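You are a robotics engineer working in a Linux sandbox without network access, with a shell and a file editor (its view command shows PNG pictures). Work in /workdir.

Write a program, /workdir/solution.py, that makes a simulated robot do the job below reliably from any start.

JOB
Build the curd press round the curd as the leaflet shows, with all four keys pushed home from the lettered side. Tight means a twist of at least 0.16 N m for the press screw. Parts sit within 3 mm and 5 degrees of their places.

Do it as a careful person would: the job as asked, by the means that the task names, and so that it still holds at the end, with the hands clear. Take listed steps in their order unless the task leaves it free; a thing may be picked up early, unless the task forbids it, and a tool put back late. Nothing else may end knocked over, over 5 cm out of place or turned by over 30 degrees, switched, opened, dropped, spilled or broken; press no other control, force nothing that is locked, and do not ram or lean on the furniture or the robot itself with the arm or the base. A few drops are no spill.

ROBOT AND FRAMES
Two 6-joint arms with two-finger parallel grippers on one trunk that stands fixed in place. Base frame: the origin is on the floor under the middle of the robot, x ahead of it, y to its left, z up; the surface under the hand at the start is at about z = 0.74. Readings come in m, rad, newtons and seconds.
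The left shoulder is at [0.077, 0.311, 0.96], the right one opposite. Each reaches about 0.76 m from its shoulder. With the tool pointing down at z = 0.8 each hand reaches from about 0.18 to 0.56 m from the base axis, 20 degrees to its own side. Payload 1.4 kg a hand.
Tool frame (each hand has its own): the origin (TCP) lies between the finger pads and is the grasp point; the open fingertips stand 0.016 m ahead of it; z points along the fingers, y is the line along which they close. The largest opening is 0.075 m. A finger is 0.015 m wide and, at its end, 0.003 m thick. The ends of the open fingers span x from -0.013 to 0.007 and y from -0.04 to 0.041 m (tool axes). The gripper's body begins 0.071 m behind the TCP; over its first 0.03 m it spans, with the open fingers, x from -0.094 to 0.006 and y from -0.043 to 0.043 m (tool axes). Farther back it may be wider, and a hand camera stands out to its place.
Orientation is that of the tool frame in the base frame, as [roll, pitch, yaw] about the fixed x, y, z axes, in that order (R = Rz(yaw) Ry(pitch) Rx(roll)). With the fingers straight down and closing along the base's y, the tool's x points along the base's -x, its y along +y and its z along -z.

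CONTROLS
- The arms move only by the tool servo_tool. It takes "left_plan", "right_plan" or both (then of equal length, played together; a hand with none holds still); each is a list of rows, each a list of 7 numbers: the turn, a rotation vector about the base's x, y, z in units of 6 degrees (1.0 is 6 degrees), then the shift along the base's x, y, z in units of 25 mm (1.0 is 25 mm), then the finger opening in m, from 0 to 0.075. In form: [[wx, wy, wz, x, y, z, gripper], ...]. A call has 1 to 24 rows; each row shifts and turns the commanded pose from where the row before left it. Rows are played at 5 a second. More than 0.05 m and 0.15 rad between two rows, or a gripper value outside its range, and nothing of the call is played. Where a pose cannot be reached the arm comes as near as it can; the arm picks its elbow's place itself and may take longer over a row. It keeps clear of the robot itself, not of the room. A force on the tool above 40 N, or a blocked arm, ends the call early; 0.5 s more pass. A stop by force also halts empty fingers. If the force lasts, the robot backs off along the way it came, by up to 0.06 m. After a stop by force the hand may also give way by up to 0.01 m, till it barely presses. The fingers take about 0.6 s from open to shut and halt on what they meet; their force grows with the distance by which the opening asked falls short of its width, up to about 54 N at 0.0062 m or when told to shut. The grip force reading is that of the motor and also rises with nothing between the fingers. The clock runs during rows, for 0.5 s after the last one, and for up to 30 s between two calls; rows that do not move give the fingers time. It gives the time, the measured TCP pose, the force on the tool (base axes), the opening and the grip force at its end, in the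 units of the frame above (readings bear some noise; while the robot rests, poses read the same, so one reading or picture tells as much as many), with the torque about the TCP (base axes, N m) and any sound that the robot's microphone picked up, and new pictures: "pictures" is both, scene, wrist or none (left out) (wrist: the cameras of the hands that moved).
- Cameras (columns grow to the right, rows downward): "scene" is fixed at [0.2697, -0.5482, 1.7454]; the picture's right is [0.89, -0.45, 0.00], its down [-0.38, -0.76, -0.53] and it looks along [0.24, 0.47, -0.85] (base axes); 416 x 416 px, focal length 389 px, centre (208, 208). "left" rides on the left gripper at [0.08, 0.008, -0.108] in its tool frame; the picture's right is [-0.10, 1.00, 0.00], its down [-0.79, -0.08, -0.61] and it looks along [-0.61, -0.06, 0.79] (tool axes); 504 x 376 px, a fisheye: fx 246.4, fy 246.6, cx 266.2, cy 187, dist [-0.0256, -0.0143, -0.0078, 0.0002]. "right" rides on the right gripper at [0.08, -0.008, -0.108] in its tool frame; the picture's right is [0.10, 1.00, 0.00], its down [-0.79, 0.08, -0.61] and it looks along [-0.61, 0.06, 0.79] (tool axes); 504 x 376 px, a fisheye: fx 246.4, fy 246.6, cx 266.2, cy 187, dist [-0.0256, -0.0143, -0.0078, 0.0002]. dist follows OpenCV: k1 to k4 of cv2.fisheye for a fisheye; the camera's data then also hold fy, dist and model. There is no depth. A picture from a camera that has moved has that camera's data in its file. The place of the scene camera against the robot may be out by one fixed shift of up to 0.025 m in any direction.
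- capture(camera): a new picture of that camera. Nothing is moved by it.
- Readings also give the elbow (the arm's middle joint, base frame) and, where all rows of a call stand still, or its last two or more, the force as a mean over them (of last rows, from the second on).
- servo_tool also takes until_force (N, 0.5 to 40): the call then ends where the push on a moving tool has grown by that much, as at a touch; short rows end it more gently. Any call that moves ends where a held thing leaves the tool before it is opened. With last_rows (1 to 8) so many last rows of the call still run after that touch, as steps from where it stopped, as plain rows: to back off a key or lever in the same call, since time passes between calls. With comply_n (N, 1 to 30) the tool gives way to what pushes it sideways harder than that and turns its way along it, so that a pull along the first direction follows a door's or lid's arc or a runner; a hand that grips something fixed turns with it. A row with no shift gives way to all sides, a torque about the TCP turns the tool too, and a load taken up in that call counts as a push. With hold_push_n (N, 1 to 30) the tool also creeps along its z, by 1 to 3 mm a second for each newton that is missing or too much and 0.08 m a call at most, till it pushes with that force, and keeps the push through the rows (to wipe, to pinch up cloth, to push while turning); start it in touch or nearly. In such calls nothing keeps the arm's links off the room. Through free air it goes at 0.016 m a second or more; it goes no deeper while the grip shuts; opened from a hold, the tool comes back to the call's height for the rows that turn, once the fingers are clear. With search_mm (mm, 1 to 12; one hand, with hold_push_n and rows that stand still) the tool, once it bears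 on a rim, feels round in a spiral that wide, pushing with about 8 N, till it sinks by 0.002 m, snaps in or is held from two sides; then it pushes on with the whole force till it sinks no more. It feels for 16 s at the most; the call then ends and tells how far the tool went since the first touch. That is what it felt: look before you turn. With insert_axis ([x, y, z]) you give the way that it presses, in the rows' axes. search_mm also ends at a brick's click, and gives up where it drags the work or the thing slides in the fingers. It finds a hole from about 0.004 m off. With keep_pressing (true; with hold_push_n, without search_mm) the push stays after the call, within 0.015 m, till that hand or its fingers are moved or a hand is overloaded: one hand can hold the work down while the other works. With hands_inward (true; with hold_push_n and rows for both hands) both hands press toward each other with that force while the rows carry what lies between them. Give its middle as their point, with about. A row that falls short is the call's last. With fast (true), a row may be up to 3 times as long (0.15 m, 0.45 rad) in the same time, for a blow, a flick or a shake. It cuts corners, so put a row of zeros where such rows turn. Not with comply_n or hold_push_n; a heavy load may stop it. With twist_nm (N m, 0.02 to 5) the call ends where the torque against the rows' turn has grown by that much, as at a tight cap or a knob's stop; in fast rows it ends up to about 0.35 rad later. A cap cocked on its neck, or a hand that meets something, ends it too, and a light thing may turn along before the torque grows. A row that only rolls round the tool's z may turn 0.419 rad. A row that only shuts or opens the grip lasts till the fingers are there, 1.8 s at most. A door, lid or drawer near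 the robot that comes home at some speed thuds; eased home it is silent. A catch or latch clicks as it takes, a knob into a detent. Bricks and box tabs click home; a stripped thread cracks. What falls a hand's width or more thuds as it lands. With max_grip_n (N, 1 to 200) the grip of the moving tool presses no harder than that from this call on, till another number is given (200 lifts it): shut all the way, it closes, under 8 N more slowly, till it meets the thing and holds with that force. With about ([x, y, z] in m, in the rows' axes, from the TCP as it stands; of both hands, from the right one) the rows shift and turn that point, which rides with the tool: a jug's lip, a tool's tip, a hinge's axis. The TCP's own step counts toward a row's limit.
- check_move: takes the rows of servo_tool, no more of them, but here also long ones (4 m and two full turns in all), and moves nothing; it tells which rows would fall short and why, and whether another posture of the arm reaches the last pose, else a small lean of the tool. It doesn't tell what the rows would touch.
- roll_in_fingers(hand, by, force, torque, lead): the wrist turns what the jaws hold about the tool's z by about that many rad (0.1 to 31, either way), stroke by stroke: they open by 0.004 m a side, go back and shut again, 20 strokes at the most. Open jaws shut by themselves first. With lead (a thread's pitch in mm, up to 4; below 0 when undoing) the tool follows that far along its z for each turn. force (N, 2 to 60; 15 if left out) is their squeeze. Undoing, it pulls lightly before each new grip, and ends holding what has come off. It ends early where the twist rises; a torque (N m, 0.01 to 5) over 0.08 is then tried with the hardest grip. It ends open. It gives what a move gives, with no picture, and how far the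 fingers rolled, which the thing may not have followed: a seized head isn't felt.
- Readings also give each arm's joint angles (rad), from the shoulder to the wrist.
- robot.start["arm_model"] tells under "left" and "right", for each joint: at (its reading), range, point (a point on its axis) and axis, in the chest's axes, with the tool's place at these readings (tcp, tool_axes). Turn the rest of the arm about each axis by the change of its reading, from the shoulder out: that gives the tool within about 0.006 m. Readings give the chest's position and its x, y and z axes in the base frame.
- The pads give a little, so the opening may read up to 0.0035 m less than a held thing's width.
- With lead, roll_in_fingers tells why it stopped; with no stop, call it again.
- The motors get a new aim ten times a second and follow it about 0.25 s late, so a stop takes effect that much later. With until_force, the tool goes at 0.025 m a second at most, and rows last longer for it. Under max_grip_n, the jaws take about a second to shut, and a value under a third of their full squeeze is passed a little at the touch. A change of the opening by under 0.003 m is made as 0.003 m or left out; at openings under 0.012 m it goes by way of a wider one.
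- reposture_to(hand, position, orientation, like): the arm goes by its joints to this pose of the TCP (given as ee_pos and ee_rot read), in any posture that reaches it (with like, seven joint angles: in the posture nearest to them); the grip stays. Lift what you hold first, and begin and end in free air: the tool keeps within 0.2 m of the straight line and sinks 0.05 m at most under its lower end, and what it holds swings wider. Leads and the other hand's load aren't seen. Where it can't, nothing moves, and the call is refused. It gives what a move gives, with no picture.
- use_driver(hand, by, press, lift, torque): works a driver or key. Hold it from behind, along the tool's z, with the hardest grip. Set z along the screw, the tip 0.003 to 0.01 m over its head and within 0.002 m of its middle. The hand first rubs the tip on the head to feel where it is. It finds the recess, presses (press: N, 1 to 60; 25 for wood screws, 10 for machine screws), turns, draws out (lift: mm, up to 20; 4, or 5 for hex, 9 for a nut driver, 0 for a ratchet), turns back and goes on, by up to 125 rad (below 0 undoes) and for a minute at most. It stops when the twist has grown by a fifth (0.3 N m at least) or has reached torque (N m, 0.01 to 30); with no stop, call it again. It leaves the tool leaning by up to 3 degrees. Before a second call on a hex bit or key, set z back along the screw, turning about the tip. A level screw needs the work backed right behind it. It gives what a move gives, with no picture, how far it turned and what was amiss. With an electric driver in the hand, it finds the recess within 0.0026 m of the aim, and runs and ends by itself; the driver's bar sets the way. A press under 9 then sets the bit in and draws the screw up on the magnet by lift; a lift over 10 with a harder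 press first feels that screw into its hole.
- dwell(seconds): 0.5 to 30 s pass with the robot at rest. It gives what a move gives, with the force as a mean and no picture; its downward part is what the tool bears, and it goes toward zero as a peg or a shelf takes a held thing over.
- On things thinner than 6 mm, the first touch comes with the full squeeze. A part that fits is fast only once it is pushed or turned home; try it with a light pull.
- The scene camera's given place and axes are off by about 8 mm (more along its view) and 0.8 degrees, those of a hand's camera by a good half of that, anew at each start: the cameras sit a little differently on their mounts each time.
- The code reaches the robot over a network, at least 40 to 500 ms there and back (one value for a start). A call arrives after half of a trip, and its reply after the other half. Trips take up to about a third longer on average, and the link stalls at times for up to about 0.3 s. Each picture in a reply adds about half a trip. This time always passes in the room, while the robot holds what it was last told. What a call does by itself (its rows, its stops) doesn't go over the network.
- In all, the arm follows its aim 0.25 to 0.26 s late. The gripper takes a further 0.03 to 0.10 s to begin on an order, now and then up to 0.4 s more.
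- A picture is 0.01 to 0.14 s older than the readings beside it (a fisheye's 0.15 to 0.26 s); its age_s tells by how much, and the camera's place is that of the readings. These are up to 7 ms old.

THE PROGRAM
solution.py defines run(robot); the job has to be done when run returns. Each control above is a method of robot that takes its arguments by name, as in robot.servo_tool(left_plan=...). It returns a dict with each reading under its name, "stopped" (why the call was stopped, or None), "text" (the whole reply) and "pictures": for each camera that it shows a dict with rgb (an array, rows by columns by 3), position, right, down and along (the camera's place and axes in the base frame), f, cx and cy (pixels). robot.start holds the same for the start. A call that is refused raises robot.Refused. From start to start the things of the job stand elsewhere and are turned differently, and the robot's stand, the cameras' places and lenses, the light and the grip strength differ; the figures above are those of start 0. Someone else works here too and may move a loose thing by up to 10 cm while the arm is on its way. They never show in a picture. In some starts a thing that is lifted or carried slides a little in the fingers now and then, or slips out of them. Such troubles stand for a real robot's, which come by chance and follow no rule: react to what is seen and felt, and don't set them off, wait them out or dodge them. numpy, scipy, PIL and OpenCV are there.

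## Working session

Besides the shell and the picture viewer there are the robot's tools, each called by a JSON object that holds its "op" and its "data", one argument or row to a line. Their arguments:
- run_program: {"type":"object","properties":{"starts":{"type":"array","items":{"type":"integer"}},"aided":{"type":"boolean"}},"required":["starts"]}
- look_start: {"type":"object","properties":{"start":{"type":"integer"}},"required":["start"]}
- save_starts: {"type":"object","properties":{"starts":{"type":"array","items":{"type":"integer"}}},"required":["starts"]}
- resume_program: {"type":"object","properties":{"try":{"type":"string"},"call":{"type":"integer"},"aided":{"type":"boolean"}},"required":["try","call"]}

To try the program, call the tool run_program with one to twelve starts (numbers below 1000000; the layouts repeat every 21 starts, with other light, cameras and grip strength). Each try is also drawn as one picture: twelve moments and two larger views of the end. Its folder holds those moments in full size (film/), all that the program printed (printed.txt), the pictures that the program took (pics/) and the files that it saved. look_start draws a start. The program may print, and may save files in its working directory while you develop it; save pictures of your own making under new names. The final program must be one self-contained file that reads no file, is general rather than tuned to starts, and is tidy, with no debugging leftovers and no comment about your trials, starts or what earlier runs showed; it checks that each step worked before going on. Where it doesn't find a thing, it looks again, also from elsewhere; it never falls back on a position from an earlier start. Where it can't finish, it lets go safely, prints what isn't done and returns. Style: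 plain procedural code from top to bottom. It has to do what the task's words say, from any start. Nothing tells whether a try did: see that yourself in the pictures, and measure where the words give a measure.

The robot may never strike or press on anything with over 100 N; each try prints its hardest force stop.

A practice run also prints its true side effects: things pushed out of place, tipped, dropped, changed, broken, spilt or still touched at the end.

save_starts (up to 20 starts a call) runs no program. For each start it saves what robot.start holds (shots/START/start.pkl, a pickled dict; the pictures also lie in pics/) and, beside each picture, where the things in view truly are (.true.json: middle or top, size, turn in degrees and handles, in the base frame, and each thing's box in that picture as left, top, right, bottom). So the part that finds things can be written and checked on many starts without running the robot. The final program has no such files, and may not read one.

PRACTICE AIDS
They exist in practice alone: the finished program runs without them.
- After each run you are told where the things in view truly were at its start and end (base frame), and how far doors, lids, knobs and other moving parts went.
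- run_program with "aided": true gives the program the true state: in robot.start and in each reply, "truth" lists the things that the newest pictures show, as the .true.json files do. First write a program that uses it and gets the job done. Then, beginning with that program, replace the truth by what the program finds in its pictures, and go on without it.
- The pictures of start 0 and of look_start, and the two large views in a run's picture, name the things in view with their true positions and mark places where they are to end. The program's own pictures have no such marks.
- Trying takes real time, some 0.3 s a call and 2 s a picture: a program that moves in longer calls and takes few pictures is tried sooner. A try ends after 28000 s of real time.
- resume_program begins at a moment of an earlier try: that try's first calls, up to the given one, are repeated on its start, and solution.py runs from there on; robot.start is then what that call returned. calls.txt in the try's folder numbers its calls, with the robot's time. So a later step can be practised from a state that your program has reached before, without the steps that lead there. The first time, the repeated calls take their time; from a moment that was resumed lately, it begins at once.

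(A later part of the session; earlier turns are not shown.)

```bash
cd /workdir; cat src/g_find.py src/h_room.py
```

```text
# ---------------------------------------------------------------- finding things

# Each colour in log(red / green), log(green / blue) and log brightness: its mean, its scatter, and how the first two go with the third.
COLOURS = {
    "pale": ((0.15, 0.32, 5.11), (0.045, 0.07, 0.28), (-0.22, -0.35)),
    "oak": ((0.32, 0.56, 4.69), (0.065, 0.11, 0.45), (-0.26, -0.24)),
    "walnut": ((0.45, 0.45, 4.13), (0.11, 0.12, 0.5), (-0.14, -0.09)),
    "white": ((0.05, 0.12, 5.25), (0.04, 0.05, 0.26), (-0.1, -0.26)),
    "red": ((0.82, 0.29, 4.31), (0.16, 0.11, 0.4), (-0.22, -0.18)),
    "blue": ((-0.2, -0.16, 4.62), (0.14, 0.11, 0.4), (-0.06, 0.05)),
    "brass": ((0.3, 1.1, 4.52), (0.09, 0.22, 0.4), (-0.29, -0.42)),
    "black": ((0.09, 0.13, 3.9), (0.07, 0.09, 0.45), (0.0, -0.05)),
    "green": ((-0.21, 0.18, 5.02), (0.07, 0.06, 0.4), (0.15, -0.15))}
PASSES_FOR = {"pale": {"oak": 0.4, "white": 0.8}, "oak": {"pale": 0.5, "walnut": 0.4}, "walnut": {"oak": 0.25, "red": 0.2}, "white": {"pale": 0.1}}


def likeness(rgb, colour):
    """How much pixels look like a colour, from 0 to 1."""
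    logs = np.log(np.asarray(rgb, np.float32) + 12)
    a, b, bright = logs[..., 0] - logs[..., 1], logs[..., 1] - logs[..., 2], logs.mean(-1)
    odds = {}
    for name, (mean, scatter, slope) in COLOURS.items():
        c = bright - mean[2]
        square = ((a - mean[0] - slope[0] * c) / scatter[0]) ** 2 + ((b - mean[1] - slope[1] * c) / scatter[1]) ** 2 + (c / scatter[2]) ** 2
        odds[name] = (1 + square / 12) ** -7.5 / float(np.prod(scatter)) ** 0.5
    return sum(odds[name] * share for name, share in {colour: 1.0, **PASSES_FOR.get(colour, {})}.items()) / sum(odds.values())


def colour_match(view, thing, T):
    """How well the colour of a thing shows on its visible faces."""
    skin = thing.form.skin[::max(1, len(thing.form.skin) // 400)]
    if thing in job.trays:
        rim = thing.kind.form.points[thing.kind.form.points[:, 2] > -0.1 * MM]
        inner, outer = (pixels(view, carry(inv(view.pose) @ T, rim * scale)) for scale in (0.95, 1.09))
        both = is_clear(view, inner) & is_clear(view, outer)
        return float(np.mean(likeness(sample(view.rgb, inner), "pale") * likeness(sample(view.rgb, outer), "green") * both) / max(both.mean(), 0.1))
    skin = skin[skin[:, 2] > 46 * MM] if thing.form is SCREW else skin
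    for form, place in [(thing.form, T)] + in_the_way(thing, view):
        skin = skin[~hidden_by(form.boxes, carry(inv(place), view.pose[:3, 3]), carry(inv(place) @ T, skin), 0)]
    uv = pixels(view, carry(inv(view.pose) @ T, skin))
    uv = uv[is_clear(view, uv)]
    return float(likeness(sample(view.rgb, uv), thing.kind.colour).mean()) if len(uv) else 0.0


def silhouette(form, R, level):
    """Points round the outline, seen from above, of what reaches up to level, from the shape's middle; and their outward directions."""
    area = np.zeros((1000, 1000), np.uint8)
    boxes = (corners_of(form.boxes) - middle_of(form)) @ R.T
    for corners in boxes[boxes[..., 2].max(1) - boxes[..., 2].min() >= level * MM]:
        cv2.fillConvexPoly(area, cv2.convexHull(np.round(corners[:, :2] * 2000 + 500).astype(np.int32)), 1)
    ring = max(cv2.findContours(area, cv2.RETR_EXTERNAL, cv2.CHAIN_APPROX_NONE)[0], key=len)[:, 0]
    along = np.roll(ring, -3, 0) - np.roll(ring, 3, 0)
    some = np.linspace(0, len(ring), 36, endpoint=False).astype(int) + len(ring) // 72
    return (ring[some] - 500) / 2000, np.arctan2(along[some, 0], -along[some, 1])


def accounted_for(view):
    """Where a picture shows the room beyond the table, or parts that are already known."""
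    covered = np.zeros_like(view.clear)
    green = cv2.morphologyEx((likeness(view.rgb, "green") > 0.7).astype(np.uint8), cv2.MORPH_OPEN, np.ones((5, 5)))
    patches = [p for p in cv2.findContours(green, cv2.RETR_EXTERNAL, cv2.CHAIN_APPROX_SIMPLE)[0] if cv2.contourArea(p) > 2500]
    if patches:
        table = cv2.fillConvexPoly(covered.copy(), cv2.convexHull(np.vstack(patches)), 1)
        covered = 1 - cv2.dilate(table, np.ones((25, 25)))
    for thing in known_things():
        if thing not in job.trays:
            for box in thing.form.boxes:
                points = carry(inv(view.pose) @ pose_of(thing), np.stack(np.meshgrid(*np.linspace(*box, 3).T), -1).reshape(-1, 3))
                if points[:, 2].min() > 0:
                    cv2.fillConvexPoly(covered, cv2.convexHull(np.round(pixels(view, points)).astype(np.int32)), 1)
    return covered


def top_view(view, plane, cell, colour):
    """For a grid of points on a level: how much an edge shows there in each of twelve directions, and how much a colour."""
    uv = pixels(view, carry(inv(view.pose), plane))
    clear = (cv2.erode(is_clear(view, uv).astype(np.uint8), np.ones((3, 3))) > 0) & (sample(view.taken, uv) == 0)
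    rgb = sample(cv2.GaussianBlur(view.rgb, (0, 0), max(0.5, 0.3 * cell / MM)), uv).astype(np.float32)
    channels = cv2.transform(rgb, MIX)
    channels /= cv2.GaussianBlur(channels[..., 0], (0, 0), 2.0)[..., None] + 40
    du, dv = (cv2.Scharr(channels, -1, *order, scale=1 / 32) for order in ((1, 0), (0, 1)))
    cosine, sine = (du * du - dv * dv).sum(-1), (2 * du * dv).sum(-1)
    strength = np.hypot(cosine, sine) + (0.6 * EDGE_FLOOR) ** 2
    edges = [np.maximum(cosine * float(np.cos(2 * a)) + sine * float(np.sin(2 * a)), 0) / strength for a in np.arange(12) * np.pi / 12]
    return [np.where(clear, cv2.blur(edge ** 3, (3, 3)), 0.2) for edge in edges], np.where(clear, likeness(rgb, colour), 0.3)


def guesses(view, kind, R, levels, period, region, count):
    """The places within region where a top view of the picture looks most like a kind of part lying as R."""
    size = norm(kind.form.high - kind.form.low)
    cell = float(np.clip(size / 60, 1.5 * MM, 5 * MM))
    rim = int(size / 2 / cell) + 4
    xs, ys = (np.arange(a - rim * cell, b + rim * cell, cell) for a, b in zip(*region))
    yaws = np.arange(0, period, np.clip(4 * cell / size / DEG, 3, 10)) * DEG
    merit = np.zeros((len(yaws), (len(ys) - 2 * rim) // 2, (len(xs) - 2 * rim) // 2), np.float32)

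    def at(image, offset):
        j, i = rim + np.round(offset).astype(int)
        return image[i::2, j::2][:merit.shape[1], :merit.shape[2]]

    for level in levels:
        plane = np.stack(np.broadcast_arrays(xs[None], ys[:, None], (TABLE + TRAY) / 2 + level * MM), -1)
        edges, colour = top_view(view, plane, cell, kind.colour)
        points, outward = silhouette(kind.form, R, level)
        for total, yaw in zip(merit, yaws):
            for point, a in zip(points @ rz(yaw)[:2, :2].T / cell, outward + yaw):
                step = 2 * np.array([np.cos(a), np.sin(a)])
                total += at(edges[round(a / np.pi * 12) % 12], point) + 0.6 * at(colour, point - step) - 0.4 * at(colour, point + step)
    found = []
    for _ in range(count):
        k, i, j = np.unravel_index(merit.argmax(), merit.shape)
        point = plane[rim + 2 * i, rim + 2 * j]
        sight = point - view.pose[:3, 3]
        point = point + sight / sight[2] * (ground(point[None])[0] - (TABLE + TRAY) / 2) * (size < 0.28)
        found.append((merit[k, i, j] / len(levels), frame(point, rz(yaws[k]) @ R) @ frame(-middle_of(kind.form))))
        merit[np.abs(wrap(yaws - yaws[k], period * DEG)) < 20 * DEG, max(0, i - 2):i + 3, max(0, j - 2):j + 3] = 0
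    return found


def ground(points):
    """The height of the table or tray under points."""
    height = np.full(len(points), TABLE)
    for tray in job.trays:
        if tray.local is not None:
            height[(np.abs(carry(inv(tray.local), points))[:, :2] <= tray.form.high[:2]).all(1)] = TRAY
    return height


def settled(thing, T):
    """The pose in which a thing comes to rest from T, and how closely that is known."""
    form = thing.form
    if thing in job.trays or form is BASE:
        return frame([*T[:2, 3], TABLE + 45 * MM if form is BASE else TRAY], rz(yaw_of(T))), (0.2, 0.5)
    body = np.vstack([form.points, form.skin])
    centre = -8 * MM * Y if "key" in thing.name else 44 * MM * Z if form is SCREW else middle_of(form)
    for _ in range(3):
        points = carry(T, body)
        need = ground(points) - points[:, 2]
        arms = (points - carry(T, centre))[need > need.max() - 20 * MM]
        need = need[need > need.max() - 20 * MM]
        some = slice(None, None, max(1, len(need) // 250))
        tilt_x, tilt_y, rise = linprog([0, 0, 1], -np.column_stack([arms[:, 1], -arms[:, 0], np.ones(len(arms))])[some], -need[some],
                                       bounds=[(-0.12, 0.12)] * 2 + [(None, None)]).x
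        T = shifted(pivot(carry(T, centre), [tilt_x, tilt_y, 0]) @ T, rise * Z)
        if np.hypot(tilt_x, tilt_y) < 0.01:
            break
    heights = ground(np.vstack([carry(T, body) + 3 * MM * way for way in (X, -X, Y, -Y)]))
    return T, (5, 2.5) if np.ptp(heights) > 0 or form is SCREW else (1.5, 0.7) if "key" in thing.name else (0.4, 0.5)


def lay(thing, T, yaw_doubt=4, place_doubt=5):
    """Believe that a thing lies at rest about at T. Both ends of the pad are alike: its top is taken to be the one toward the robot."""
    if thing.form is PAD and T[0, 2] > 0 and abs(T[2, 2]) < 0.7:
        T = T @ pivot(middle_of(PAD), np.pi * X)
    T, (tilt_doubt, height_doubt) = settled(thing, T)
    M = lever(T[:3, 3] - carry(T, middle_of(thing.form)))
    attach(thing, None, T, M @ spread([tilt_doubt, tilt_doubt, yaw_doubt], [place_doubt, place_doubt, height_doubt]) @ M.T)


def overlaps(thing, T):
    """Whether a thing at T would share its room with another part."""
    points = carry(T, thing.form.skin[::max(1, len(thing.form.skin) // 200)])
    return any(inside(carry(inv(pose_of(other)), points), other.form.boxes).mean() > 0.12
               for other in known_things() if other is not thing and other not in job.trays and other.form is not HOLDER)


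def evidence(view, thing, found):
    """How well a fit bears out that the thing is there, from 0 to 1, and how much that counts."""
    whole = SimpleNamespace(**{**vars(view), "clear": np.ones_like(view.clear)})
    points, tangents, weights = outline(whole, thing.form, found.pose)
    if found.length < 25:
        return 0.0, 0.0
    share = found.length / max(found.length, weights @ drawn(view, found.pose, points, tangents)[2])
    sharpness = min(1.0, 0.3 / norm(found.pose[:3, 3] - view.pose[:3, 3]))
    return found.score * min(1.0, 0.4 + colour_match(view, thing, found.pose)) - 0.003 * found.strain, (share * sharpness) ** 2


def verdict(marks):
    score, weight = np.array(marks).T
    return (score @ weight + 0.03) / (weight.sum() + 0.15)


def confirm(thing, views):
    """Whether the views show a thing about where it is believed to be; if so its pose is learnt, else forgotten."""
    thing.mark = verdict([evidence(view, thing, sighting(view, thing)) for view in views])
    if thing.mark < 0.33:
        thing.local = None
        return False
    for view in views:
        observe(view, thing)
    thing.lost = False
    return True


def find(thing, views, region, least=0.37, count=6):
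    """Search the views for a thing within region; if it gets at least that mark, learn its pose."""
    options, parent, local, thing.local = [], thing.parent, thing.local, None
    for view in views:
        view.pose = pose_of(view.camera)
        view.taken = accounted_for(view)
        for rest in thing.kind.rests:
            options += [(merit, T, view) for merit, T in guesses(view, thing.kind, *rest, region, count)]
    best, tried = (0.0, None), []
    for _, T, view in sorted(options, key=lambda o: -o[0]):
        if len(tried) >= 2 * count or any(norm(gap(T, U)[3:]) < 4 * MM and norm(gap(T, U)[:3]) < 6 * DEG for U in tried):
            continue
        lay(thing, T)
        if overlaps(thing, thing.local):
            continue
        tried.append(T)
        found = sighting(view, thing)
        marks = [evidence(view, thing, found)]
        if marks[0][0] < max(0.3, best[0] - 0.1):
            continue
        lay(thing, found.pose, 1.5, 1.5)
        marks += [evidence(other, thing, sighting(other, thing)) for other in views if other is not view]
        if verdict(marks) > best[0] and not overlaps(thing, thing.local):
            best = verdict(marks), thing.local
    thing.mark = best[0]
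    if best[0] < least:
        attach(thing, parent, local, spread(2, 2))
        return False
    lay(thing, best[1], 2, 2)
    for view in views:
        observe(view, thing)
    thing.lost, thing.seat = False, None
    return True


def credible(found):
    return found.score > 0.45 and found.length > 30 and found.strain < 40


def observe(view, thing):
    """Learn from a picture where a thing is, if it shows about where it is believed to be."""
    found = sighting(view, thing)
    if credible(found):
        learn(*found.lesson)


def keep_view(arm):
    """The arm's newest picture, with its camera's pose as an unknown of its own, so that it stays of use."""
    view, here = arm.view, pose_of(arm.camera)
    view.camera = add_node(None, here, np.zeros((6, 6)))
    copy = np.eye(len(job.covariance))
    copy[view.camera.slot] = sensitivity(arm.camera, here[:3, 3])
    job.covariance = copy @ job.covariance @ copy.T
    return view


def add_thing(name, side=0):
    job.things.append(add_node(None, None, np.zeros((6, 6)), name=name, kind=KINDS[name], form=KINDS[name].form, seat=None,
                               lost=True, side=side))
    return job.things[-1]


def find_tray(arm, tray, views):
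    """Find a tray by its outline and its racked parts together, and then each of these parts in its rack."""
    racks = [(name, frame(np.array(place) * MM, R)) for name, place, R in RACKS[arm.name]]
    tray.form = laden(tray.kind.form, [(KINDS[name].form, T) for name, T in racks])
    found = find(tray, views[:1], side_region(arm, 0.3, 0.62, 0.15, 0.5))
    for view in views * found:
        get_bearings(view)
        observe(view, tray)
    tray.form = tray.kind.form
    if found:
        parts = [add_thing(name, arm.side) for name, _ in racks]
        for part, (_, T) in zip(parts, racks):
            attach(part, tray, T, spread([0.6, 0.6, 0.8], [1.2, 1.2, 0.4]))
        for part in parts:
            confirm(part, views)
    return found


def side_region(arm, near=0.24, far=0.68, inner=0.0, outer=0.6):
    return (near, min(inner * arm.side, outer * arm.side)), (far, max(inner * arm.side, outer * arm.side))


def keyhole_signs(view, base):
    """For each keyhole that a picture could show, on either side: a vote for the base's lettered side being its -y, and its weight."""
    view.pose, T, votes = pose_of(view.camera), pose_of(base), []
    eye = carry(inv(T), view.pose[:3, 3])
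    for end, side in itertools.product(BOTH, BOTH):
        hole = np.array([100 * end, 65 * side, -18.7]) * MM
        patch = hole + np.array([[[x + dx, 0, dz] for dx in (-2, 0, 2) for dz in (-2, 0, 2)] for x in (0, -11, 11)]) * MM
        uv = pixels(view, carry(inv(view.pose) @ T, patch))
        size = 9 * MM * side * unit(eye - hole)[1] / norm(eye - hole) * view.focal[0]
        hidden = any(hidden_by(form.boxes, carry(inv(U), view.pose[:3, 3]), carry(inv(U) @ T, hole[None]), 4 * MM)[0] for form, U in in_the_way(base, view))
        if size > 2.5 and is_clear(view, uv).all() and not hidden:
            light = sample(view.rgb, uv).mean((1, 2)) + 3
            votes.append((-side * np.clip((0.85 - light[0] / light[1:].min()) / 0.15, -1, 1), size - 2))
    return votes


# ---------------------------------------------------------------- room to move

def solid(*blocks):
    return SimpleNamespace(boxes=np.array(blocks), low=np.min(blocks, (0, 1)), high=np.max(blocks, (0, 1)))


TRUNK = solid(block(280, 860, 800, 865, x=28), block(70, 70, 860, 1500, x=-30))
BEYOND_REACH = solid(block(400, 2000, 740, 1000, x=900))
LINK = solid(block(300, 80, -40, 75, x=125))


def gripper_solid(opening):
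    reach = opening / MM / 2
    return solid(*[block(8 - back, thick, top, bottom, x=(8 + back) / 2, y=s * (reach + thick / 2)) for s in BOTH
                   for back, thick, top, bottom in ((-16, 4, 2, 16), (-30, 7, -14, 2), (-50, 15, -35, -14), (-78, 24, -60, -35))],
                 block(106, 100, -101, -60, x=-41), block(76, 76, -275, -101, x=-44), block(115, 40, -150, -100, x=48))


def gripper_balls(opening):
    """Balls, as x, y, z and radius in the tool's frame, that cover the gripper."""
    balls = [(x, s * (opening / MM / 2 + r), z, r) for s in BOTH
             for z, back, r in ((14.5, -8, 1.5), (8, -13, 2), (0, -20, 2.6), (-10, -28, 3.2), (-22, -38, 5), (-36, -54, 8), (-50, -70, 11.5))
             for x in np.linspace(back + r, 9 - r, 4)]
    balls += [(x, y, -76, 20) for x in (-78, -53, -28, -3) for y in (-34, 0, 34)]
    balls += [(-44, 0, -110, 48), (-44, 0, -160, 48), (87, 0, -117, 28), (55, 0, -128, 18), (25, 0, -135, 18)]
    return np.array(balls) * MM


def posture(arm, T):
    """The joint readings at which the tool truly is at T."""
    return joints_for(arm.side, inv(pose_of(arm.parent)) @ T) - true_joints(arm, 0)


def tool_at(arm, q):
    return pose_of(arm.parent) @ chain(arm.side, true_joints(arm, q))[2]


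def arm_solids(arm, q, opening):
    axes, points, T = chain(arm.side, true_joints(arm, q))
    shoulder = pose_of(arm.parent)
    links = [(unit(b - a), a) for a, b in zip(points[1:3], points[2:4])]
    return [(gripper_solid(opening), shoulder @ T)] + [
        (LINK, shoulder @ frame(start, np.column_stack([way, axes[1], np.cross(way, axes[1])]))) for way, start in links]


def other_arm(arm):
    return job.arms[arm is job.arms[0]]


def obstacles(*but):
    """The shapes and poses of all that the arms have to keep clear of, besides each other; a lost thing counts where it last was."""
    things = [(thing.form, pose_of(thing)) for thing in known_things() if thing not in but]
    cleats = [(solid(*CLEATS[hand]), tray.local) for hand, tray in zip(HANDS, job.trays) if tray.local is not None]
    return things + cleats + [(TRUNK, np.eye(4)), (BEYOND_REACH, np.eye(4))]


def box_distance(points, low, high):
    beyond = np.maximum(low.astype(np.float32) - points, points - high.astype(np.float32))
    outside = np.maximum(beyond, 0)
    return np.sqrt(np.einsum("ij,ij->i", outside, outside)) + np.minimum(np.maximum(np.maximum(beyond[:, 0], beyond[:, 1]), beyond[:, 2]), 0)


def clearance(centres, radii, solids, far=50 * MM, floor=TABLE):
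    """For each set of balls, the least distance to the table and the solids, up to far."""
    flat = centres.reshape(-1, 3).astype(np.float32)
    radii = np.broadcast_to(radii, centres.shape[:-1]).ravel().astype(np.float32)
    room = np.minimum(flat[:, 2] - floor - radii, far)
    for form, T in solids:
        corners = carry(T, corners_of([np.array([form.low, form.high])])[0])
        near = np.arange(len(flat))
        for axis in (2, 1, 0):
            near = near[np.abs(flat[near, axis] - corners[:, axis].mean()) < np.ptp(corners[:, axis]) / 2 + radii[near] + far]
        local = carry(inv(T), flat[near]).astype(np.float32)
        for box in form.boxes if len(near) else ():
            room[near] = np.minimum(room[near], box_distance(local, *box) - radii[near])
    return room.reshape(centres.shape[:-1]).min(-1, initial=far)


def arm_room(arm, q, opening, solids, load=(), floor=TABLE):
    """The clearance of an arm at each of the postures q; load are points that ride with the tool."""
    _, points, T = chain(arm.side, true_joints(arm, q))
    balls = np.vstack([gripper_balls(opening), np.pad(np.reshape(load, (-1, 3)), ((0, 0), (0, 1)))])
    links = [points[..., 2, :] + share * (points[..., 3, :] - points[..., 2, :]) for share in (0, 0.25, 0.5, 0.75, 1)]
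    centres = np.concatenate([carry(T, balls[:, :3]), np.stack(links, -2)], -2)
    return clearance(carry(pose_of(arm.parent), centres), np.r_[balls[:, 3], [55 * MM] * 5], solids, floor=floor)


def load_of(arm):
    if arm.held is None:
        return ()
    return carry(arm.held.local, arm.held.form.points[::max(1, len(arm.held.form.points) // 150)])


def raised(arm, q, height):
    """A posture with the tool higher up, leaning outward as far as that takes."""
    T = tool_at(arm, q)
    across = unit(np.cross(T[:3, 3] - pose_of(arm.parent)[:3, 3], Z))
    options = posture(arm, nudged(T, np.array([[*across * lean, 0, 0, height] for lean in np.arange(0, 1, 0.1)])))
    possible = (leeway(options) > min(0.05, leeway(q)) - 1e-6) & (np.abs(options - q).max(1) < 1.5)
    return options[possible.argmax()] if possible.any() else q - [0, height / 0.4, 0, 0, 0, 0]


def arch(start, over_start, over_goal, goal):
    t = np.linspace(0, 1, 16 + int(np.abs(goal - start) @ [25, 25, 20, 10, 10, 8]))[:, None]
    s = 1 - t
    return s ** 5 * start + (5 * s ** 4 * t + 10 * s ** 3 * t ** 2) * over_start + (10 * s ** 2 * t ** 3 + 5 * s * t ** 4) * over_goal + t ** 5 * goal


def route(arm, goal, opening):
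    """Postures that lead clear of everything to the posture goal, arching as high as needed; None if there are none."""
    other, load, ends = other_arm(arm), load_of(arm), np.array([arm.q, goal])
    hazards = [(obstacles(arm.held), 20 * MM), (arm_solids(other, other.q, other.width), 30 * MM)]
    rooms = [arm_room(arm, ends, opening, solids, load) for solids, _ in hazards]
    heights = np.array([0, 30, 60, 100, 150, 220]) * MM
    overs = [[raised(arm, q, height) for height in heights] for q in ends]
    best = -7 * MM, None
    for i, j in sorted(itertools.product(range(len(heights)), repeat=2), key=lambda pair: pair[0] ** 2 + pair[1] ** 2):
        path = arch(arm.q, overs[0][i], overs[1][j], goal)
        if leeway(path).min() < min(0.03, leeway(ends).min()) - 0.01:
            continue
        away = norm(tool_at(arm, path)[:, None, :3, 3] - tool_at(arm, ends)[:, :3, 3])
        spare = min((arm_room(arm, path, opening, solids, load) - np.minimum(wanted, (room - 1 * MM + 0.15 * away).min(1))).min()
                    for (solids, wanted), room in zip(hazards, rooms))
        best = max(best, (spare, path), key=lambda pair: pair[0])
        if spare >= -1e-6:
            break
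    return best[1]
```

```bash
cd /workdir; cat src/i_grasp.py src/j_move.py
```

```text
# ---------------------------------------------------------------- choosing a grasp

PAD_POINT = 10 * MM
OPENING_ROOM = 9 * MM


def pinches(points, axes, width, leans=range(-48, 49, 6), skews=(0,), top=1000, cost=0.0):
    """Tool poses in a part's frame that close along the axes at the points (x, y, z in mm, and a cost), at many leans.

    A skewed tool comes at the part askew, and the part rights itself between the closing fingers.
    """
    axis, point, flip, lean, skew = map(np.array, zip(*itertools.product(axes, points, BOTH, leans, skews)))
    closing, down = axis * flip[:, None], np.where(np.abs(axis[:, 2:]) > 0.9, Y, -Z)
    R = np.stack([np.cross(closing, down), closing, down], -1) @ ry(lean * DEG)
    tool, gripped = (frame(point[:, :3] * MM, axes) @ frame(-PAD_POINT * Z) for axes in (R @ rx(skew * DEG), R))
    bite = top - (carry(tool, [[0, s * width * MM / 2, 16 * MM] for s in BOTH])[..., 2] / MM).max(1)
    cost = cost + point[:, 3] + np.abs(skew) / 15 + np.maximum(8 - bite, 0) / 8
    return tuple(column[bite > 3] for column in (tool, gripped, np.full(len(R), width * MM), cost))


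def grasp_table(*groups):
    tool, gripped, width, cost = map(np.concatenate, zip(*groups))
    return SimpleNamespace(tool=tool, gripped=gripped, width=width, cost=cost)


def some_of(table, rows):
    return SimpleNamespace(**{name: column[rows] for name, column in vars(table).items()})


ALL_ROUND = rz(np.arange(12) * np.pi / 12) @ Y
SKEWS = range(-24, 25, 6)
STEEP = range(-78, 79, 6)
KEY_GRASPS = grasp_table(pinches([(0, y, z, abs(y + 11) / 20 + (z - 2) / 10) for y in (-11, -15, -19) for z in (2, 4, 6)], [X], 16, STEEP))
GRASPS = {
    "base": grasp_table(pinches([(x, 0, -4, abs(x) / 15) for x in (0, -12, 12)], [Y], 60.4, skews=(0, -8, 8))),
    "plate": grasp_table(pinches([(x, 0, z, abs(x) / 40) for x in (0, -15, 15, -30, 30) for z in (9, 10.5, 12)], [Y], 57, skews=SKEWS, top=11)),
    "curd": grasp_table(pinches([(x, 0, z, abs(x) / 12 + (z - 20) / 20) for x in (0, -8, 8) for z in (20, 28)], [Y], 54, skews=SKEWS, top=40)),
    "side board": grasp_table(pinches([(x, 0, z, abs(x) / 50 + abs(z - 68) / 30) for x in (0, -25, 25) for z in (64, 68, 70, 72)], [Y], 14, skews=SKEWS, top=74)),
    "end board": grasp_table(pinches([(0, y, z, abs(y) / 25 + abs(z - 56) / 30) for y in (0, -12, 12) for z in (52, 56, 58, 60)], [X], 10, skews=SKEWS, top=62)),
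    "follower": grasp_table(pinches([(0, 0, 22, 0), (0, 0, 26, 0.3)], ALL_ROUND, 32)),
    "pad": grasp_table(pinches([(0, 0, z, (z - 15) / 6) for z in (15, 17, 19)], ALL_ROUND, 18, STEEP)),
    "upright": grasp_table(pinches([(0, 0, z, abs(z - 100) / 100) for z in (70, 85, 100, 115, 125)], [Y], 26, range(-90, 91, 3))),
    "long key": KEY_GRASPS,
    "short key": KEY_GRASPS,
    "beam": grasp_table(pinches([(x, 0, z, abs(x) / 50 + (z - 11) / 40) for x in (0, -20, 20, -40, 40) for z in (11, 15, 19)], [Y], 40, skews=SKEWS, top=22)),
    "screw": grasp_table(pinches([(0, 0, 57, 0)], [Y], 13), pinches([(0, 0, 55, 0)], [X], 55.5, STEEP, cost=0.2))}


def opening_for(width):
    return min(width + OPENING_ROOM, WIDE)


def rate_poses(arm, T, width, solids, rated):
    """Lower the marks in rated by how cramped the arm is with the tool at T; minus infinity where it cannot be there."""
    live = np.isfinite(rated)
    marks = np.full(rated.shape, -np.inf)
    for size in np.unique(width):
        some = live & (width == size)
        q = posture(arm, T[some])
        free = leeway(q)
        room = np.full(len(q), -1.0)
        room[free > 0.03] = arm_room(arm, q[free > 0.03], opening_for(size), solids)
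        marks[some] = np.where(room > -1 * MM, -np.maximum(5 * np.maximum(0.2 - free, 0), np.maximum(1 - room / (5 * MM), 0) ** 2), -np.inf)
    return np.minimum(rated, marks)


def ways_out(T):
    """Three directions in which the hand may leave a pose: backward, slanting and upward."""
    return np.array([unit(-T[..., :3, 2] * (1 - share) + Z * share) for share in (0, 0.5, 1)])


def rate_visit(arm, T, width, solids, rated):
    """Rate tool poses that the open hand has to get to or leave, for each of its ways out."""
    rated = rate_poses(arm, T, width, solids, rated)
    marks = np.array([rated - 0.02 * i for i in range(3)])
    for (i, way), distance in itertools.product(enumerate(ways_out(T)), (15 * MM, 45 * MM)):
        marks[i] = rate_poses(arm, shifted(T, way * distance), width, solids, marks[i])
    return marks


def rate_pick(arm, table, T, solids, way=Z):
    """Marks for taking a thing that lies at T with each grasp, and drawing it out along way."""
    tools = T @ table.tool
    marks = rate_poses(arm, shifted(tools, 25 * MM * way), table.width, [], np.where(tools[..., 2, 2] < -0.3, 0.0, -np.inf))
    return rate_visit(arm, tools, table.width, solids, marks) - table.cost / 2 - 0.3 * (1 + tools[..., 2, 2])


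def rate_place(arm, table, T, before, solids):
    """Marks for bringing a thing by way of the poses before to T with each grasp, and leaving it there."""
    tools = T @ table.gripped
    marks = np.zeros(tools.shape[:-2])
    for U in before:
        marks = rate_poses(arm, U @ table.gripped, table.width, solids, marks)
    return rate_visit(arm, tools, table.width, solids, marks) - table.cost / 2 - 0.3 * (1 + tools[..., 2, 2])


def seat_for(thing, on, place, R, way=-Z, depth=5, lead=(0, 0, 0), slant=(0, 0, 0), shoves=(), rest=0, cost=0.0):
    """A place (mm) for a part on another (None: the room): how it is turned, and the way and depth that it goes in.

    With a lead, the part is offered that far aside and slanted by so many degrees, so that one corner, its toe,
    goes in first; the shoves (N), one after the other, take the toe into the seat's corner.
    With a rest, the hand lets go so many mm short of the place and then pokes the part home.
    """
    local, aside = frame((np.array(place) - rest * way) * MM, R), np.array(lead) * MM
    corners = carry(local, corners_of(thing.form.boxes).reshape(-1, 3))
    front = corners[corners @ way > (corners @ way).max() - 0.5 * MM]
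    middle, half = (front.max(0) + front.min(0)) / 2, np.ptp(front, axis=0) / 2
    return Node(on=on, local=local, way=way, depth=(depth - rest) * MM, rest=rest * MM, cost=cost, aside=aside,
                slant=np.sign(aside) * slant * DEG, shoves=[-np.sign(aside) * shove for shove in shoves],
                toe=carry(inv(local), middle - np.sign(aside) * half), foot=carry(inv(local), middle), sole=carry(inv(local), front))


def moved_seat(seat, by):
    """The seat as if it lay elsewhere; its mouth moves only sideways."""
    return Node(**{**vars(seat), "local": shifted(seat.local, by), "depth": seat.depth + by @ seat.way})


def seat_pose(seat):
    return pose_of(seat.on) @ seat.local


def seat_way(seat):
    return pose_of(seat.on)[:3, :3] @ seat.way


def entry_pose(seat, deep, aside=0.0, slanted=0.0):
    """The pose of a part whose toe has gone deep past the seat's mouth, with shares of the seat's lead and slant."""
    local = pivot(carry(seat.local, seat.toe), np.cross(seat.way, seat.slant * slanted)) @ seat.local
    return pose_of(seat.on) @ shifted(local, seat.way * (deep - seat.depth) + seat.aside * aside)


def misfit(thing, seat):
    """How far a part is short of its seat, how far beside its line, and how much it is turned from it."""
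    T, home, way = pose_of(thing), seat_pose(seat), seat_way(seat)
    off = carry(home, seat.foot) - carry(T, seat.foot)
    angle = np.arccos(min(1.0, abs(T[:3, 2] @ home[:3, 2]))) if thing.name in ("pad", "screw") else norm(gap(T, home)[:3])
    return off @ way, norm(off - way * (off @ way)), angle


def sunk(thing, seat, point):
    """How far a point of a part's sole has gone past the mouth of its seat."""
    return seat.depth - (carry(seat_pose(seat), point) - carry(pose_of(thing), point)) @ seat_way(seat)


def engaged(thing, seat):
    """Whether a part is already some way into a seat."""
    short, beside, angle = misfit(thing, seat)
    return seat.on is not None and short < seat.depth - 6 * MM and beside < 3 * MM and angle < 8 * DEG


def rate_seat(arm, thing, table, seat, solids):
    before = [pose_of(thing)] if engaged(thing, seat) else [entry_pose(seat, -15 * MM, 1, 1), entry_pose(seat, 0, 1, 1), entry_pose(seat, seat.depth / 2)]
    return rate_place(arm, table, seat_pose(seat), before, solids).max(0) - seat.cost


def free_spots(thing, solids):
    """Poses in which a thing could be put down on the level, clear of everything else."""
    form, spots = thing.form, []
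    rng = np.random.default_rng(0)
    for R, _, _ in thing.kind.rests:
        corners = corners_of(form.boxes).reshape(-1, 3) @ R.T
        if form is not SCREW or R is not FLAT:
            places = rng.uniform([0.34, -0.45, 0], [0.56, 0.45, 0], (600, 3)) - corners[:, 2].min() * Z
            spots.append(frame(places, rz(rng.uniform(0, 2 * np.pi, 600)) @ R))
    spots = np.concatenate(spots)
    points = carry(spots, form.points[::max(1, len(form.points) // 60)])
    heights = np.array([ground((points + 6 * MM * way).reshape(-1, 3)).reshape(points.shape[:2]) for way in (X, -X, Y, -Y)])
    level = (np.ptp(heights, axis=(0, 2)) == 0) & (points[..., 0].min(1) > 0.3)
    lifts = heights[0, :, :1] * Z
    clear = clearance(points + lifts[:, None] + 14 * MM * Z, 0, solids) > 12 * MM
    return shifted(spots, lifts)[level & clear][:120]


def plan_move(thing, seats):
    """The best arm and grasp to take a thing to one of the seats; else to a free spot, to take it anew there."""
    table, solids = GRASPS[thing.name], obstacles(thing)
    if thing.parent in job.arms:
        arms, picks = [thing.parent], [np.zeros(1)]
        first = grasp_table((inv(thing.local)[None], inv(thing.local)[None], [thing.parent.grip_width], [0.0]))
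    else:
        arms, first = job.arms, table
        picks = [rate_pick(arm, table, pose_of(thing), solids, -seat_way(thing.seat) if thing.seat else Z).max(0) for arm in arms]
    options = [(-np.inf, None, 0, None)]
    for (arm, pick), seat in itertools.product(zip(arms, picks), seats):
        rows = np.flatnonzero(np.isfinite(pick))
        if len(rows):
            marks = pick[rows] + rate_seat(arm, thing, some_of(first, rows), seat, solids)
            options.append((marks.max(), arm, rows[marks.argmax()], seat))
    if max(option[0] for option in options) < -1.3 - min((seat.cost for seat in seats), default=0):
        spots = free_spots(thing, solids)
        onward = np.full(len(spots), -6.0)
        for arm in job.arms if seats else ():
            place = np.max([rate_seat(arm, thing, table, seat, solids) for seat in seats], 0)
            rows = best_rows(place)
            onward = np.maximum(onward, (rate_pick(arm, some_of(table, rows), spots[:, None], solids).max(0) + place[rows]).max(1, initial=-np.inf))
        for arm, pick in zip(arms, picks):
            rows = best_rows(pick)
            marks = rate_place(arm, some_of(first, rows), spots[:, None], [shifted(spots[:, None], 20 * MM * Z)], solids).max(0)
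            marks += pick[rows] + onward[:, None] - 0.5
            if marks.size:
                k, i = np.unravel_index(marks.argmax(), marks.shape)
                options.append((marks[k, i], arm, rows[i], seat_for(thing, None, spots[k, :3, 3] / MM, spots[k, :3, :3])))
    mark, arm, row, seat = max(options, key=lambda option: option[0])
    if arm is None:
        raise Trouble(f"no hand can take the {thing.name} to its place")
    return SimpleNamespace(mark=mark, arm=arm, grasp=some_of(first, [row]), seat=seat)


def best_rows(marks, count=30):
    """The best few grasps, and a spread of the others that are possible."""
    order = np.argsort(-marks)[:np.isfinite(marks).sum()]
    return np.unique(np.r_[order[:count // 2], order[:len(order) // 2 + 1:max(1, len(order) // count)]])


FINGERTIPS = np.array([(x, s * y, z) for x, y, z in ((-6.3, 1.5, 14.2), (7.5, 2, 16.3), (8, 6.3, -12.7), (-41, 2, -26)) for s in BOTH]) * MM
KEY_END = -22 * MM * Y


def plan_poke(key, seat):
    """The arm, and its tool's pose when the key is home, for pushing the key with shut fingertips while the camera sees it from the side."""
    way, end = seat_way(seat), carry(seat_pose(seat), KEY_END)
    swing, lean, roll = np.array(list(itertools.product(range(-45, 46, 15), range(15, 66, 10), range(-180, 180, 15)))).T
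    R = aim(np.arctan2(way[1], way[0]) / DEG + swing, lean, roll)
    shares = np.exp((way @ R) @ FINGERTIPS.T / (1.5 * MM))
    tips = shares @ FINGERTIPS / shares.sum(1, keepdims=True)
    tools, options = frame(end, R) @ frame(-tips), []
    for arm in job.arms:
        marks = np.where(tips[:, 2] > 13.5 * MM, 0.0, -np.inf)
        for back in np.linspace(-4 * MM, misfit(key, seat)[0] + 15 * MM, 3):
            marks = rate_poses(arm, shifted(tools, -back * way), np.full(len(R), -OPENING_ROOM), obstacles(key), marks)
        marks -= (unit(carry(tools, arm.camera.local[:3, 3]) - end - 25 * MM * way) @ way) ** 2 + 0.3 * (1 - way @ R[:, :, 2].T)
        options.append((marks.max(), arm, tools[marks.argmax()]))
    mark, arm, T = max(options, key=lambda option: option[0])
    if not np.isfinite(mark):
        raise Trouble(f"no hand can push the {key.name} home")
    return arm, T


# ---------------------------------------------------------------- moving the soft arms

ROW_UNITS = np.repeat([6 * DEG, 25 * MM], 3)
WEIGHTS = {"base": 13.0, "plate": 0.3, "curd": 1.9, "side board": 0.9, "end board": 0.3, "follower": 0.4, "pad": 0.4,
           "upright": 0.7, "long key": 0.1, "beam": 1.4, "short key": 0.1, "screw": 0.8}


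def give(arm, q, force, point):
    """How far the joints yield when the tool exerts a force at a point of its own frame."""
    axes, points, T = chain(arm.side, q)
    return (np.cross(axes, carry(T, point)[..., None, :] - points) * force[..., None, :]).sum(-1) / JOINT_STIFFNESS


def burden(arm, q):
    """How far the joints yield to the weight of what the hand holds."""
    if arm.held is None:
        return 0 * q
    return give(arm, q, WEIGHTS[arm.held.name] * Z, carry(arm.held.local, middle_of(arm.held.form)))


def lose(thing, why):
    thing.lost = True
    raise Trouble(why)


def send(arm, commands, **options):
    """Have the robot play commanded postures, one a row, and see that the hand still has what it held."""
    T = chain(arm.side, np.vstack([arm.command, commands]))[2]
    steps = gap(T[:-1], T[1:])
    parts = np.maximum(norm(steps[:, :3]) / 0.149, norm(steps[:, 3:]) / 0.049).astype(int) + 1
    rows = [[*map(float, step / ROW_UNITS), float(arm.opening)] for step in np.repeat(steps / parts[:, None], parts, 0)]
    for first in range(0, len(rows), 24):
        reply = job.robot.servo_tool(**{arm.name + "_plan": rows[first:first + 24]}, **options)
        arm.command = None if reply["stopped"] else commands[-1]
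        if reply["stopped"]:
            break
    take_readings(reply)
    thing = arm.held
    if thing is not None and (arm.width < 0.55 * arm.grip_width - 1 * MM or "left the tool" in (reply["stopped"] or "")):
        arm.held = thing.seat = None
        lay(thing, pose_of(thing))
        lose(thing, f"the {thing.name} slipped out of the fingers")
    if reply["stopped"]:
        raise Trouble(f"the {arm.name} arm was stopped: {reply['stopped']}")


def drive(arm, postures, efforts):
    """Command postures, the first being the present one, so that the joints get there with the efforts in spite of their sticking."""
    wanted, commands = postures + efforts, []
    arm.slack = np.clip((arm.command - wanted[0]) / JOINT_STICKING, -1, 1)
    for q, step in zip(wanted[1:], np.diff(wanted, axis=0)):
        arm.slack = np.clip(arm.slack + step / 0.0008, -1, 1)
        commands.append(q + arm.slack * JOINT_STICKING)
    send(arm, commands + commands[-1:])


def follow(arm, path, pace=1.0):
    """Go through free air along postures, starting and stopping gently; a part of the miss at the end is put down to the command."""
    T = chain(arm.side, path)[2]
    steps = gap(T[:-1], T[1:])
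    along = np.r_[0, np.cumsum(np.maximum(norm(steps[:, :3]) / 0.14, norm(steps[:, 3:]) / 0.042) / pace + 1e-9)]
    marks = np.linspace(0, along[-1], int(along[-1] / 20) + 2)
    for start, end in zip(marks, marks[1:]):
        ramp = np.arange(1, int(end - start) + 4)
        speeds = np.minimum(np.minimum(ramp, ramp[::-1]), 3)
        ticks = start + (end - start) * np.cumsum(speeds) / speeds.sum()
        postures = np.vstack([arm.q, np.column_stack([np.interp(ticks, along, joint) for joint in path.T])])
        drive(arm, postures, burden(arm, postures))
        miss = norm(tool_at(arm, arm.q)[:3, 3] - tool_at(arm, postures[-1])[:3, 3])
        meant, reached, commanded = chain(arm.side, np.array([postures[-1], arm.q, arm.command]))[2]
        corrected = joints_for(arm.side, nudged(commanded, np.clip(miss / (8 * MM), 0.25, 0.9) * gap(meant, reached)))
        arm.command = corrected if np.isfinite(corrected).all() else arm.q
        if miss > 20 * MM:
            raise Trouble(f"the {arm.name} arm is held up")


def reachable(arm, T):
    q = posture(arm, T)
    if leeway(q).min() < -0.02:
        raise Trouble(f"the {arm.name} arm cannot reach far enough")
    return q


def glide(arm, T, pace=0.35):
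    """Take the tool straight to T."""
    reachable(arm, T)
    path = posture(arm, between(pose_of(arm), T, 12))
    follow(arm, path[np.isfinite(path).all(1)], pace)


def land(arm, T):
    """glide, and again while the tool has come to rest too far off."""
    for _ in range(4):
        glide(arm, T)
        if norm((pose_of(arm) - T)[:3, 3]) < 1.8 * MM:
            return


def set_fingers(arm, opening, **options):
    arm.opening = opening
    send(arm, [arm.command], **options)


def rest_pose(arm):
    return frame([0.29, 0.45 * arm.side, 1.0], aim(20 * arm.side, 5))


def make_way(arm, postures):
    """Send the other arm to its rest if it is near where this one is going."""
    other = other_arm(arm)
    if arm_room(arm, postures, WIDE, arm_solids(other, other.q, other.width), load_of(arm), floor=0).min() < 35 * MM:
        travel(other, rest_pose(other), insist=False)


def travel(arm, T, opening=None, insist=True):
    """Take the tool to T round all that is in the way."""
    goal, other = reachable(arm, T), other_arm(arm)
    opening = arm.opening if opening is None else opening
    if insist:
        make_way(arm, goal[None])
    path = route(arm, goal, max(opening, arm.width))
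    if path is None and insist:
        travel(other, rest_pose(other), insist=False)
        path = route(arm, goal, max(opening, arm.width))
    if path is None:
        raise Trouble(f"the {arm.name} arm finds no free way")
    arm.opening = opening
    follow(arm, path, 1.0 if arm.held is None else 0.75)


# ---------------------------------------------------------------- looking

def vantages():
    """Camera poses all round the origin that have it in a part of the picture which the fingers leave free."""
    bearing, height, distance, roll, aside = np.array(list(itertools.product(
        range(0, 360, 20), (22, 35, 48, 62, 78), (0.17, 0.22, 0.29), range(-90, 91, 30), (-30, 0, 30)))).T
    sight = rz(bearing * DEG) @ ry(-(90 + height) * DEG) @ rz(-90 * DEG)
    return frame(-sight[:, :, 2] * distance[:, None], sight @ rz(roll * DEG) @ rx(-18 * DEG) @ ry(aside * DEG))


VANTAGES = vantages()


def best_view(arm, points, slant, screens=()):
    """The cost and the tool pose of the best look at points; slant gives the cost of each direction to look from."""
    cameras = shifted(VANTAGES, points.mean(0))
    tools = cameras @ inv(arm.camera.local)
    q, solids = posture(arm, tools), obstacles()
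    live = leeway(q) > 0.08
    offsets = VANTAGES[live, :3, 3]
    cost = norm(offsets) / 0.15 + slant(unit(offsets)) + 0.12 * norm(q[live] - arm.q) + 2 * np.maximum(0.25 - leeway(q[live]), 0)
    eyes, which = np.unique(cameras[live, :3, 3].round(5), axis=0, return_inverse=True)
    starts, ends, hidden = np.repeat(eyes, len(points), 0), np.tile(points, (len(eyes), 1)), False
    for form, T in solids + list(screens):
        hidden = hidden | hidden_by(form.boxes, carry(inv(T), starts), carry(inv(T), ends), -1 * MM)
    cost += 4 * np.reshape(hidden, (len(eyes), len(points))).mean(1)[which.ravel()]
    order = np.argsort(cost)
    for some in np.split(order, range(60, len(order), 60)):
        free = (arm_room(arm, q[live][some], WIDE, solids) > 19 * MM) & (arm_room(arm, q[live][some], WIDE, screens, floor=0) > 45 * MM)
        if free.any():
            return cost[some[free.argmax()]], tools[live][some[free.argmax()]]
    return np.inf, None


def look(arm, *things):
    """Take a picture and learn from it where the things are; which of them it showed."""
    age_wobble(other_arm(arm))
    take_view(arm, job.robot.capture(camera=arm.name)["pictures"][arm.name])
    get_bearings(arm.view)
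    return [thing for thing in things if is_known(thing) and track(arm.view, thing)]


def slide_of(thing, turns, shifts):
    """The covariance of a held thing's turning about the finger pads and sliding between them."""
    M = lever(thing.local[:3, 3] - PAD_POINT * Z)
    return M @ spread(turns, shifts) @ M.T


def track(view, thing):
    """observe, allowing for the thing having slid in the fingers or been nudged if the picture fits that clearly better."""
    found = sighting(view, thing)
    if found.score < 0.8 and found.length > 30 and thing not in job.trays and (thing.parent in job.arms or thing.seat is None or thing.seat.on is None):
        kept = job.covariance.copy()
        loosen(thing, slide_of(thing, [1, 7, 1], [5, 0.5, 5]) if thing.parent in job.arms else spread([1, 1, 5], [6, 6, 1]))
        shifted_find = sighting(view, thing)
        ample = thing is not job.base or (shifted_find.score > 0.65 and shifted_find.length > 400)
        if shifted_find.score > found.score + 0.1 and credible(shifted_find) and ample:
            found = shifted_find
        else:
            job.covariance = kept
    if credible(found):
        learn(*found.lesson)
    return credible(found)


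def lookouts(arm):
    return [frame([x, y * arm.side, z], aim(yaw * arm.side, lean))
            for x, y, z, yaw, lean in ((0.42, 0.15, 1.0, -40, 20), (0.36, 0.33, 0.99, 0, 5), (0.48, 0.35, 0.98, 5, 25))]


def view_from(arm, T):
    travel(arm, T, WIDE if arm.held is None else None)
    look(arm, *(thing for thing in (*job.trays, job.base) if not thing.lost))
    return keep_view(arm)


def seek(thing):
    """Search for a thing: from above the side of the table where it last was, then from above the other."""
    last = frame([0.42, 0.33 * thing.side, TRAY]) if thing.local is None else pose_of(thing)
    for arm in sorted(job.arms, key=lambda arm: (arm.held is not None, -arm.side * last[1, 3])):
        views = []
        for T in sorted(lookouts(arm), key=lambda T: norm(T[:2, 3] - last[:2, 3])):
            views.append(view_from(arm, T))
            if find(thing, views, side_region(arm, inner=-0.15), 0.55 if len(views) < 3 else 0.37):
                if thing is job.base and thing.local[:3, 0] @ last[:3, 0] < 0:
                    thing.local = thing.local @ frame(R=rz(np.pi))
                return
    raise Trouble(f"the {thing.name} is nowhere to be seen")
```

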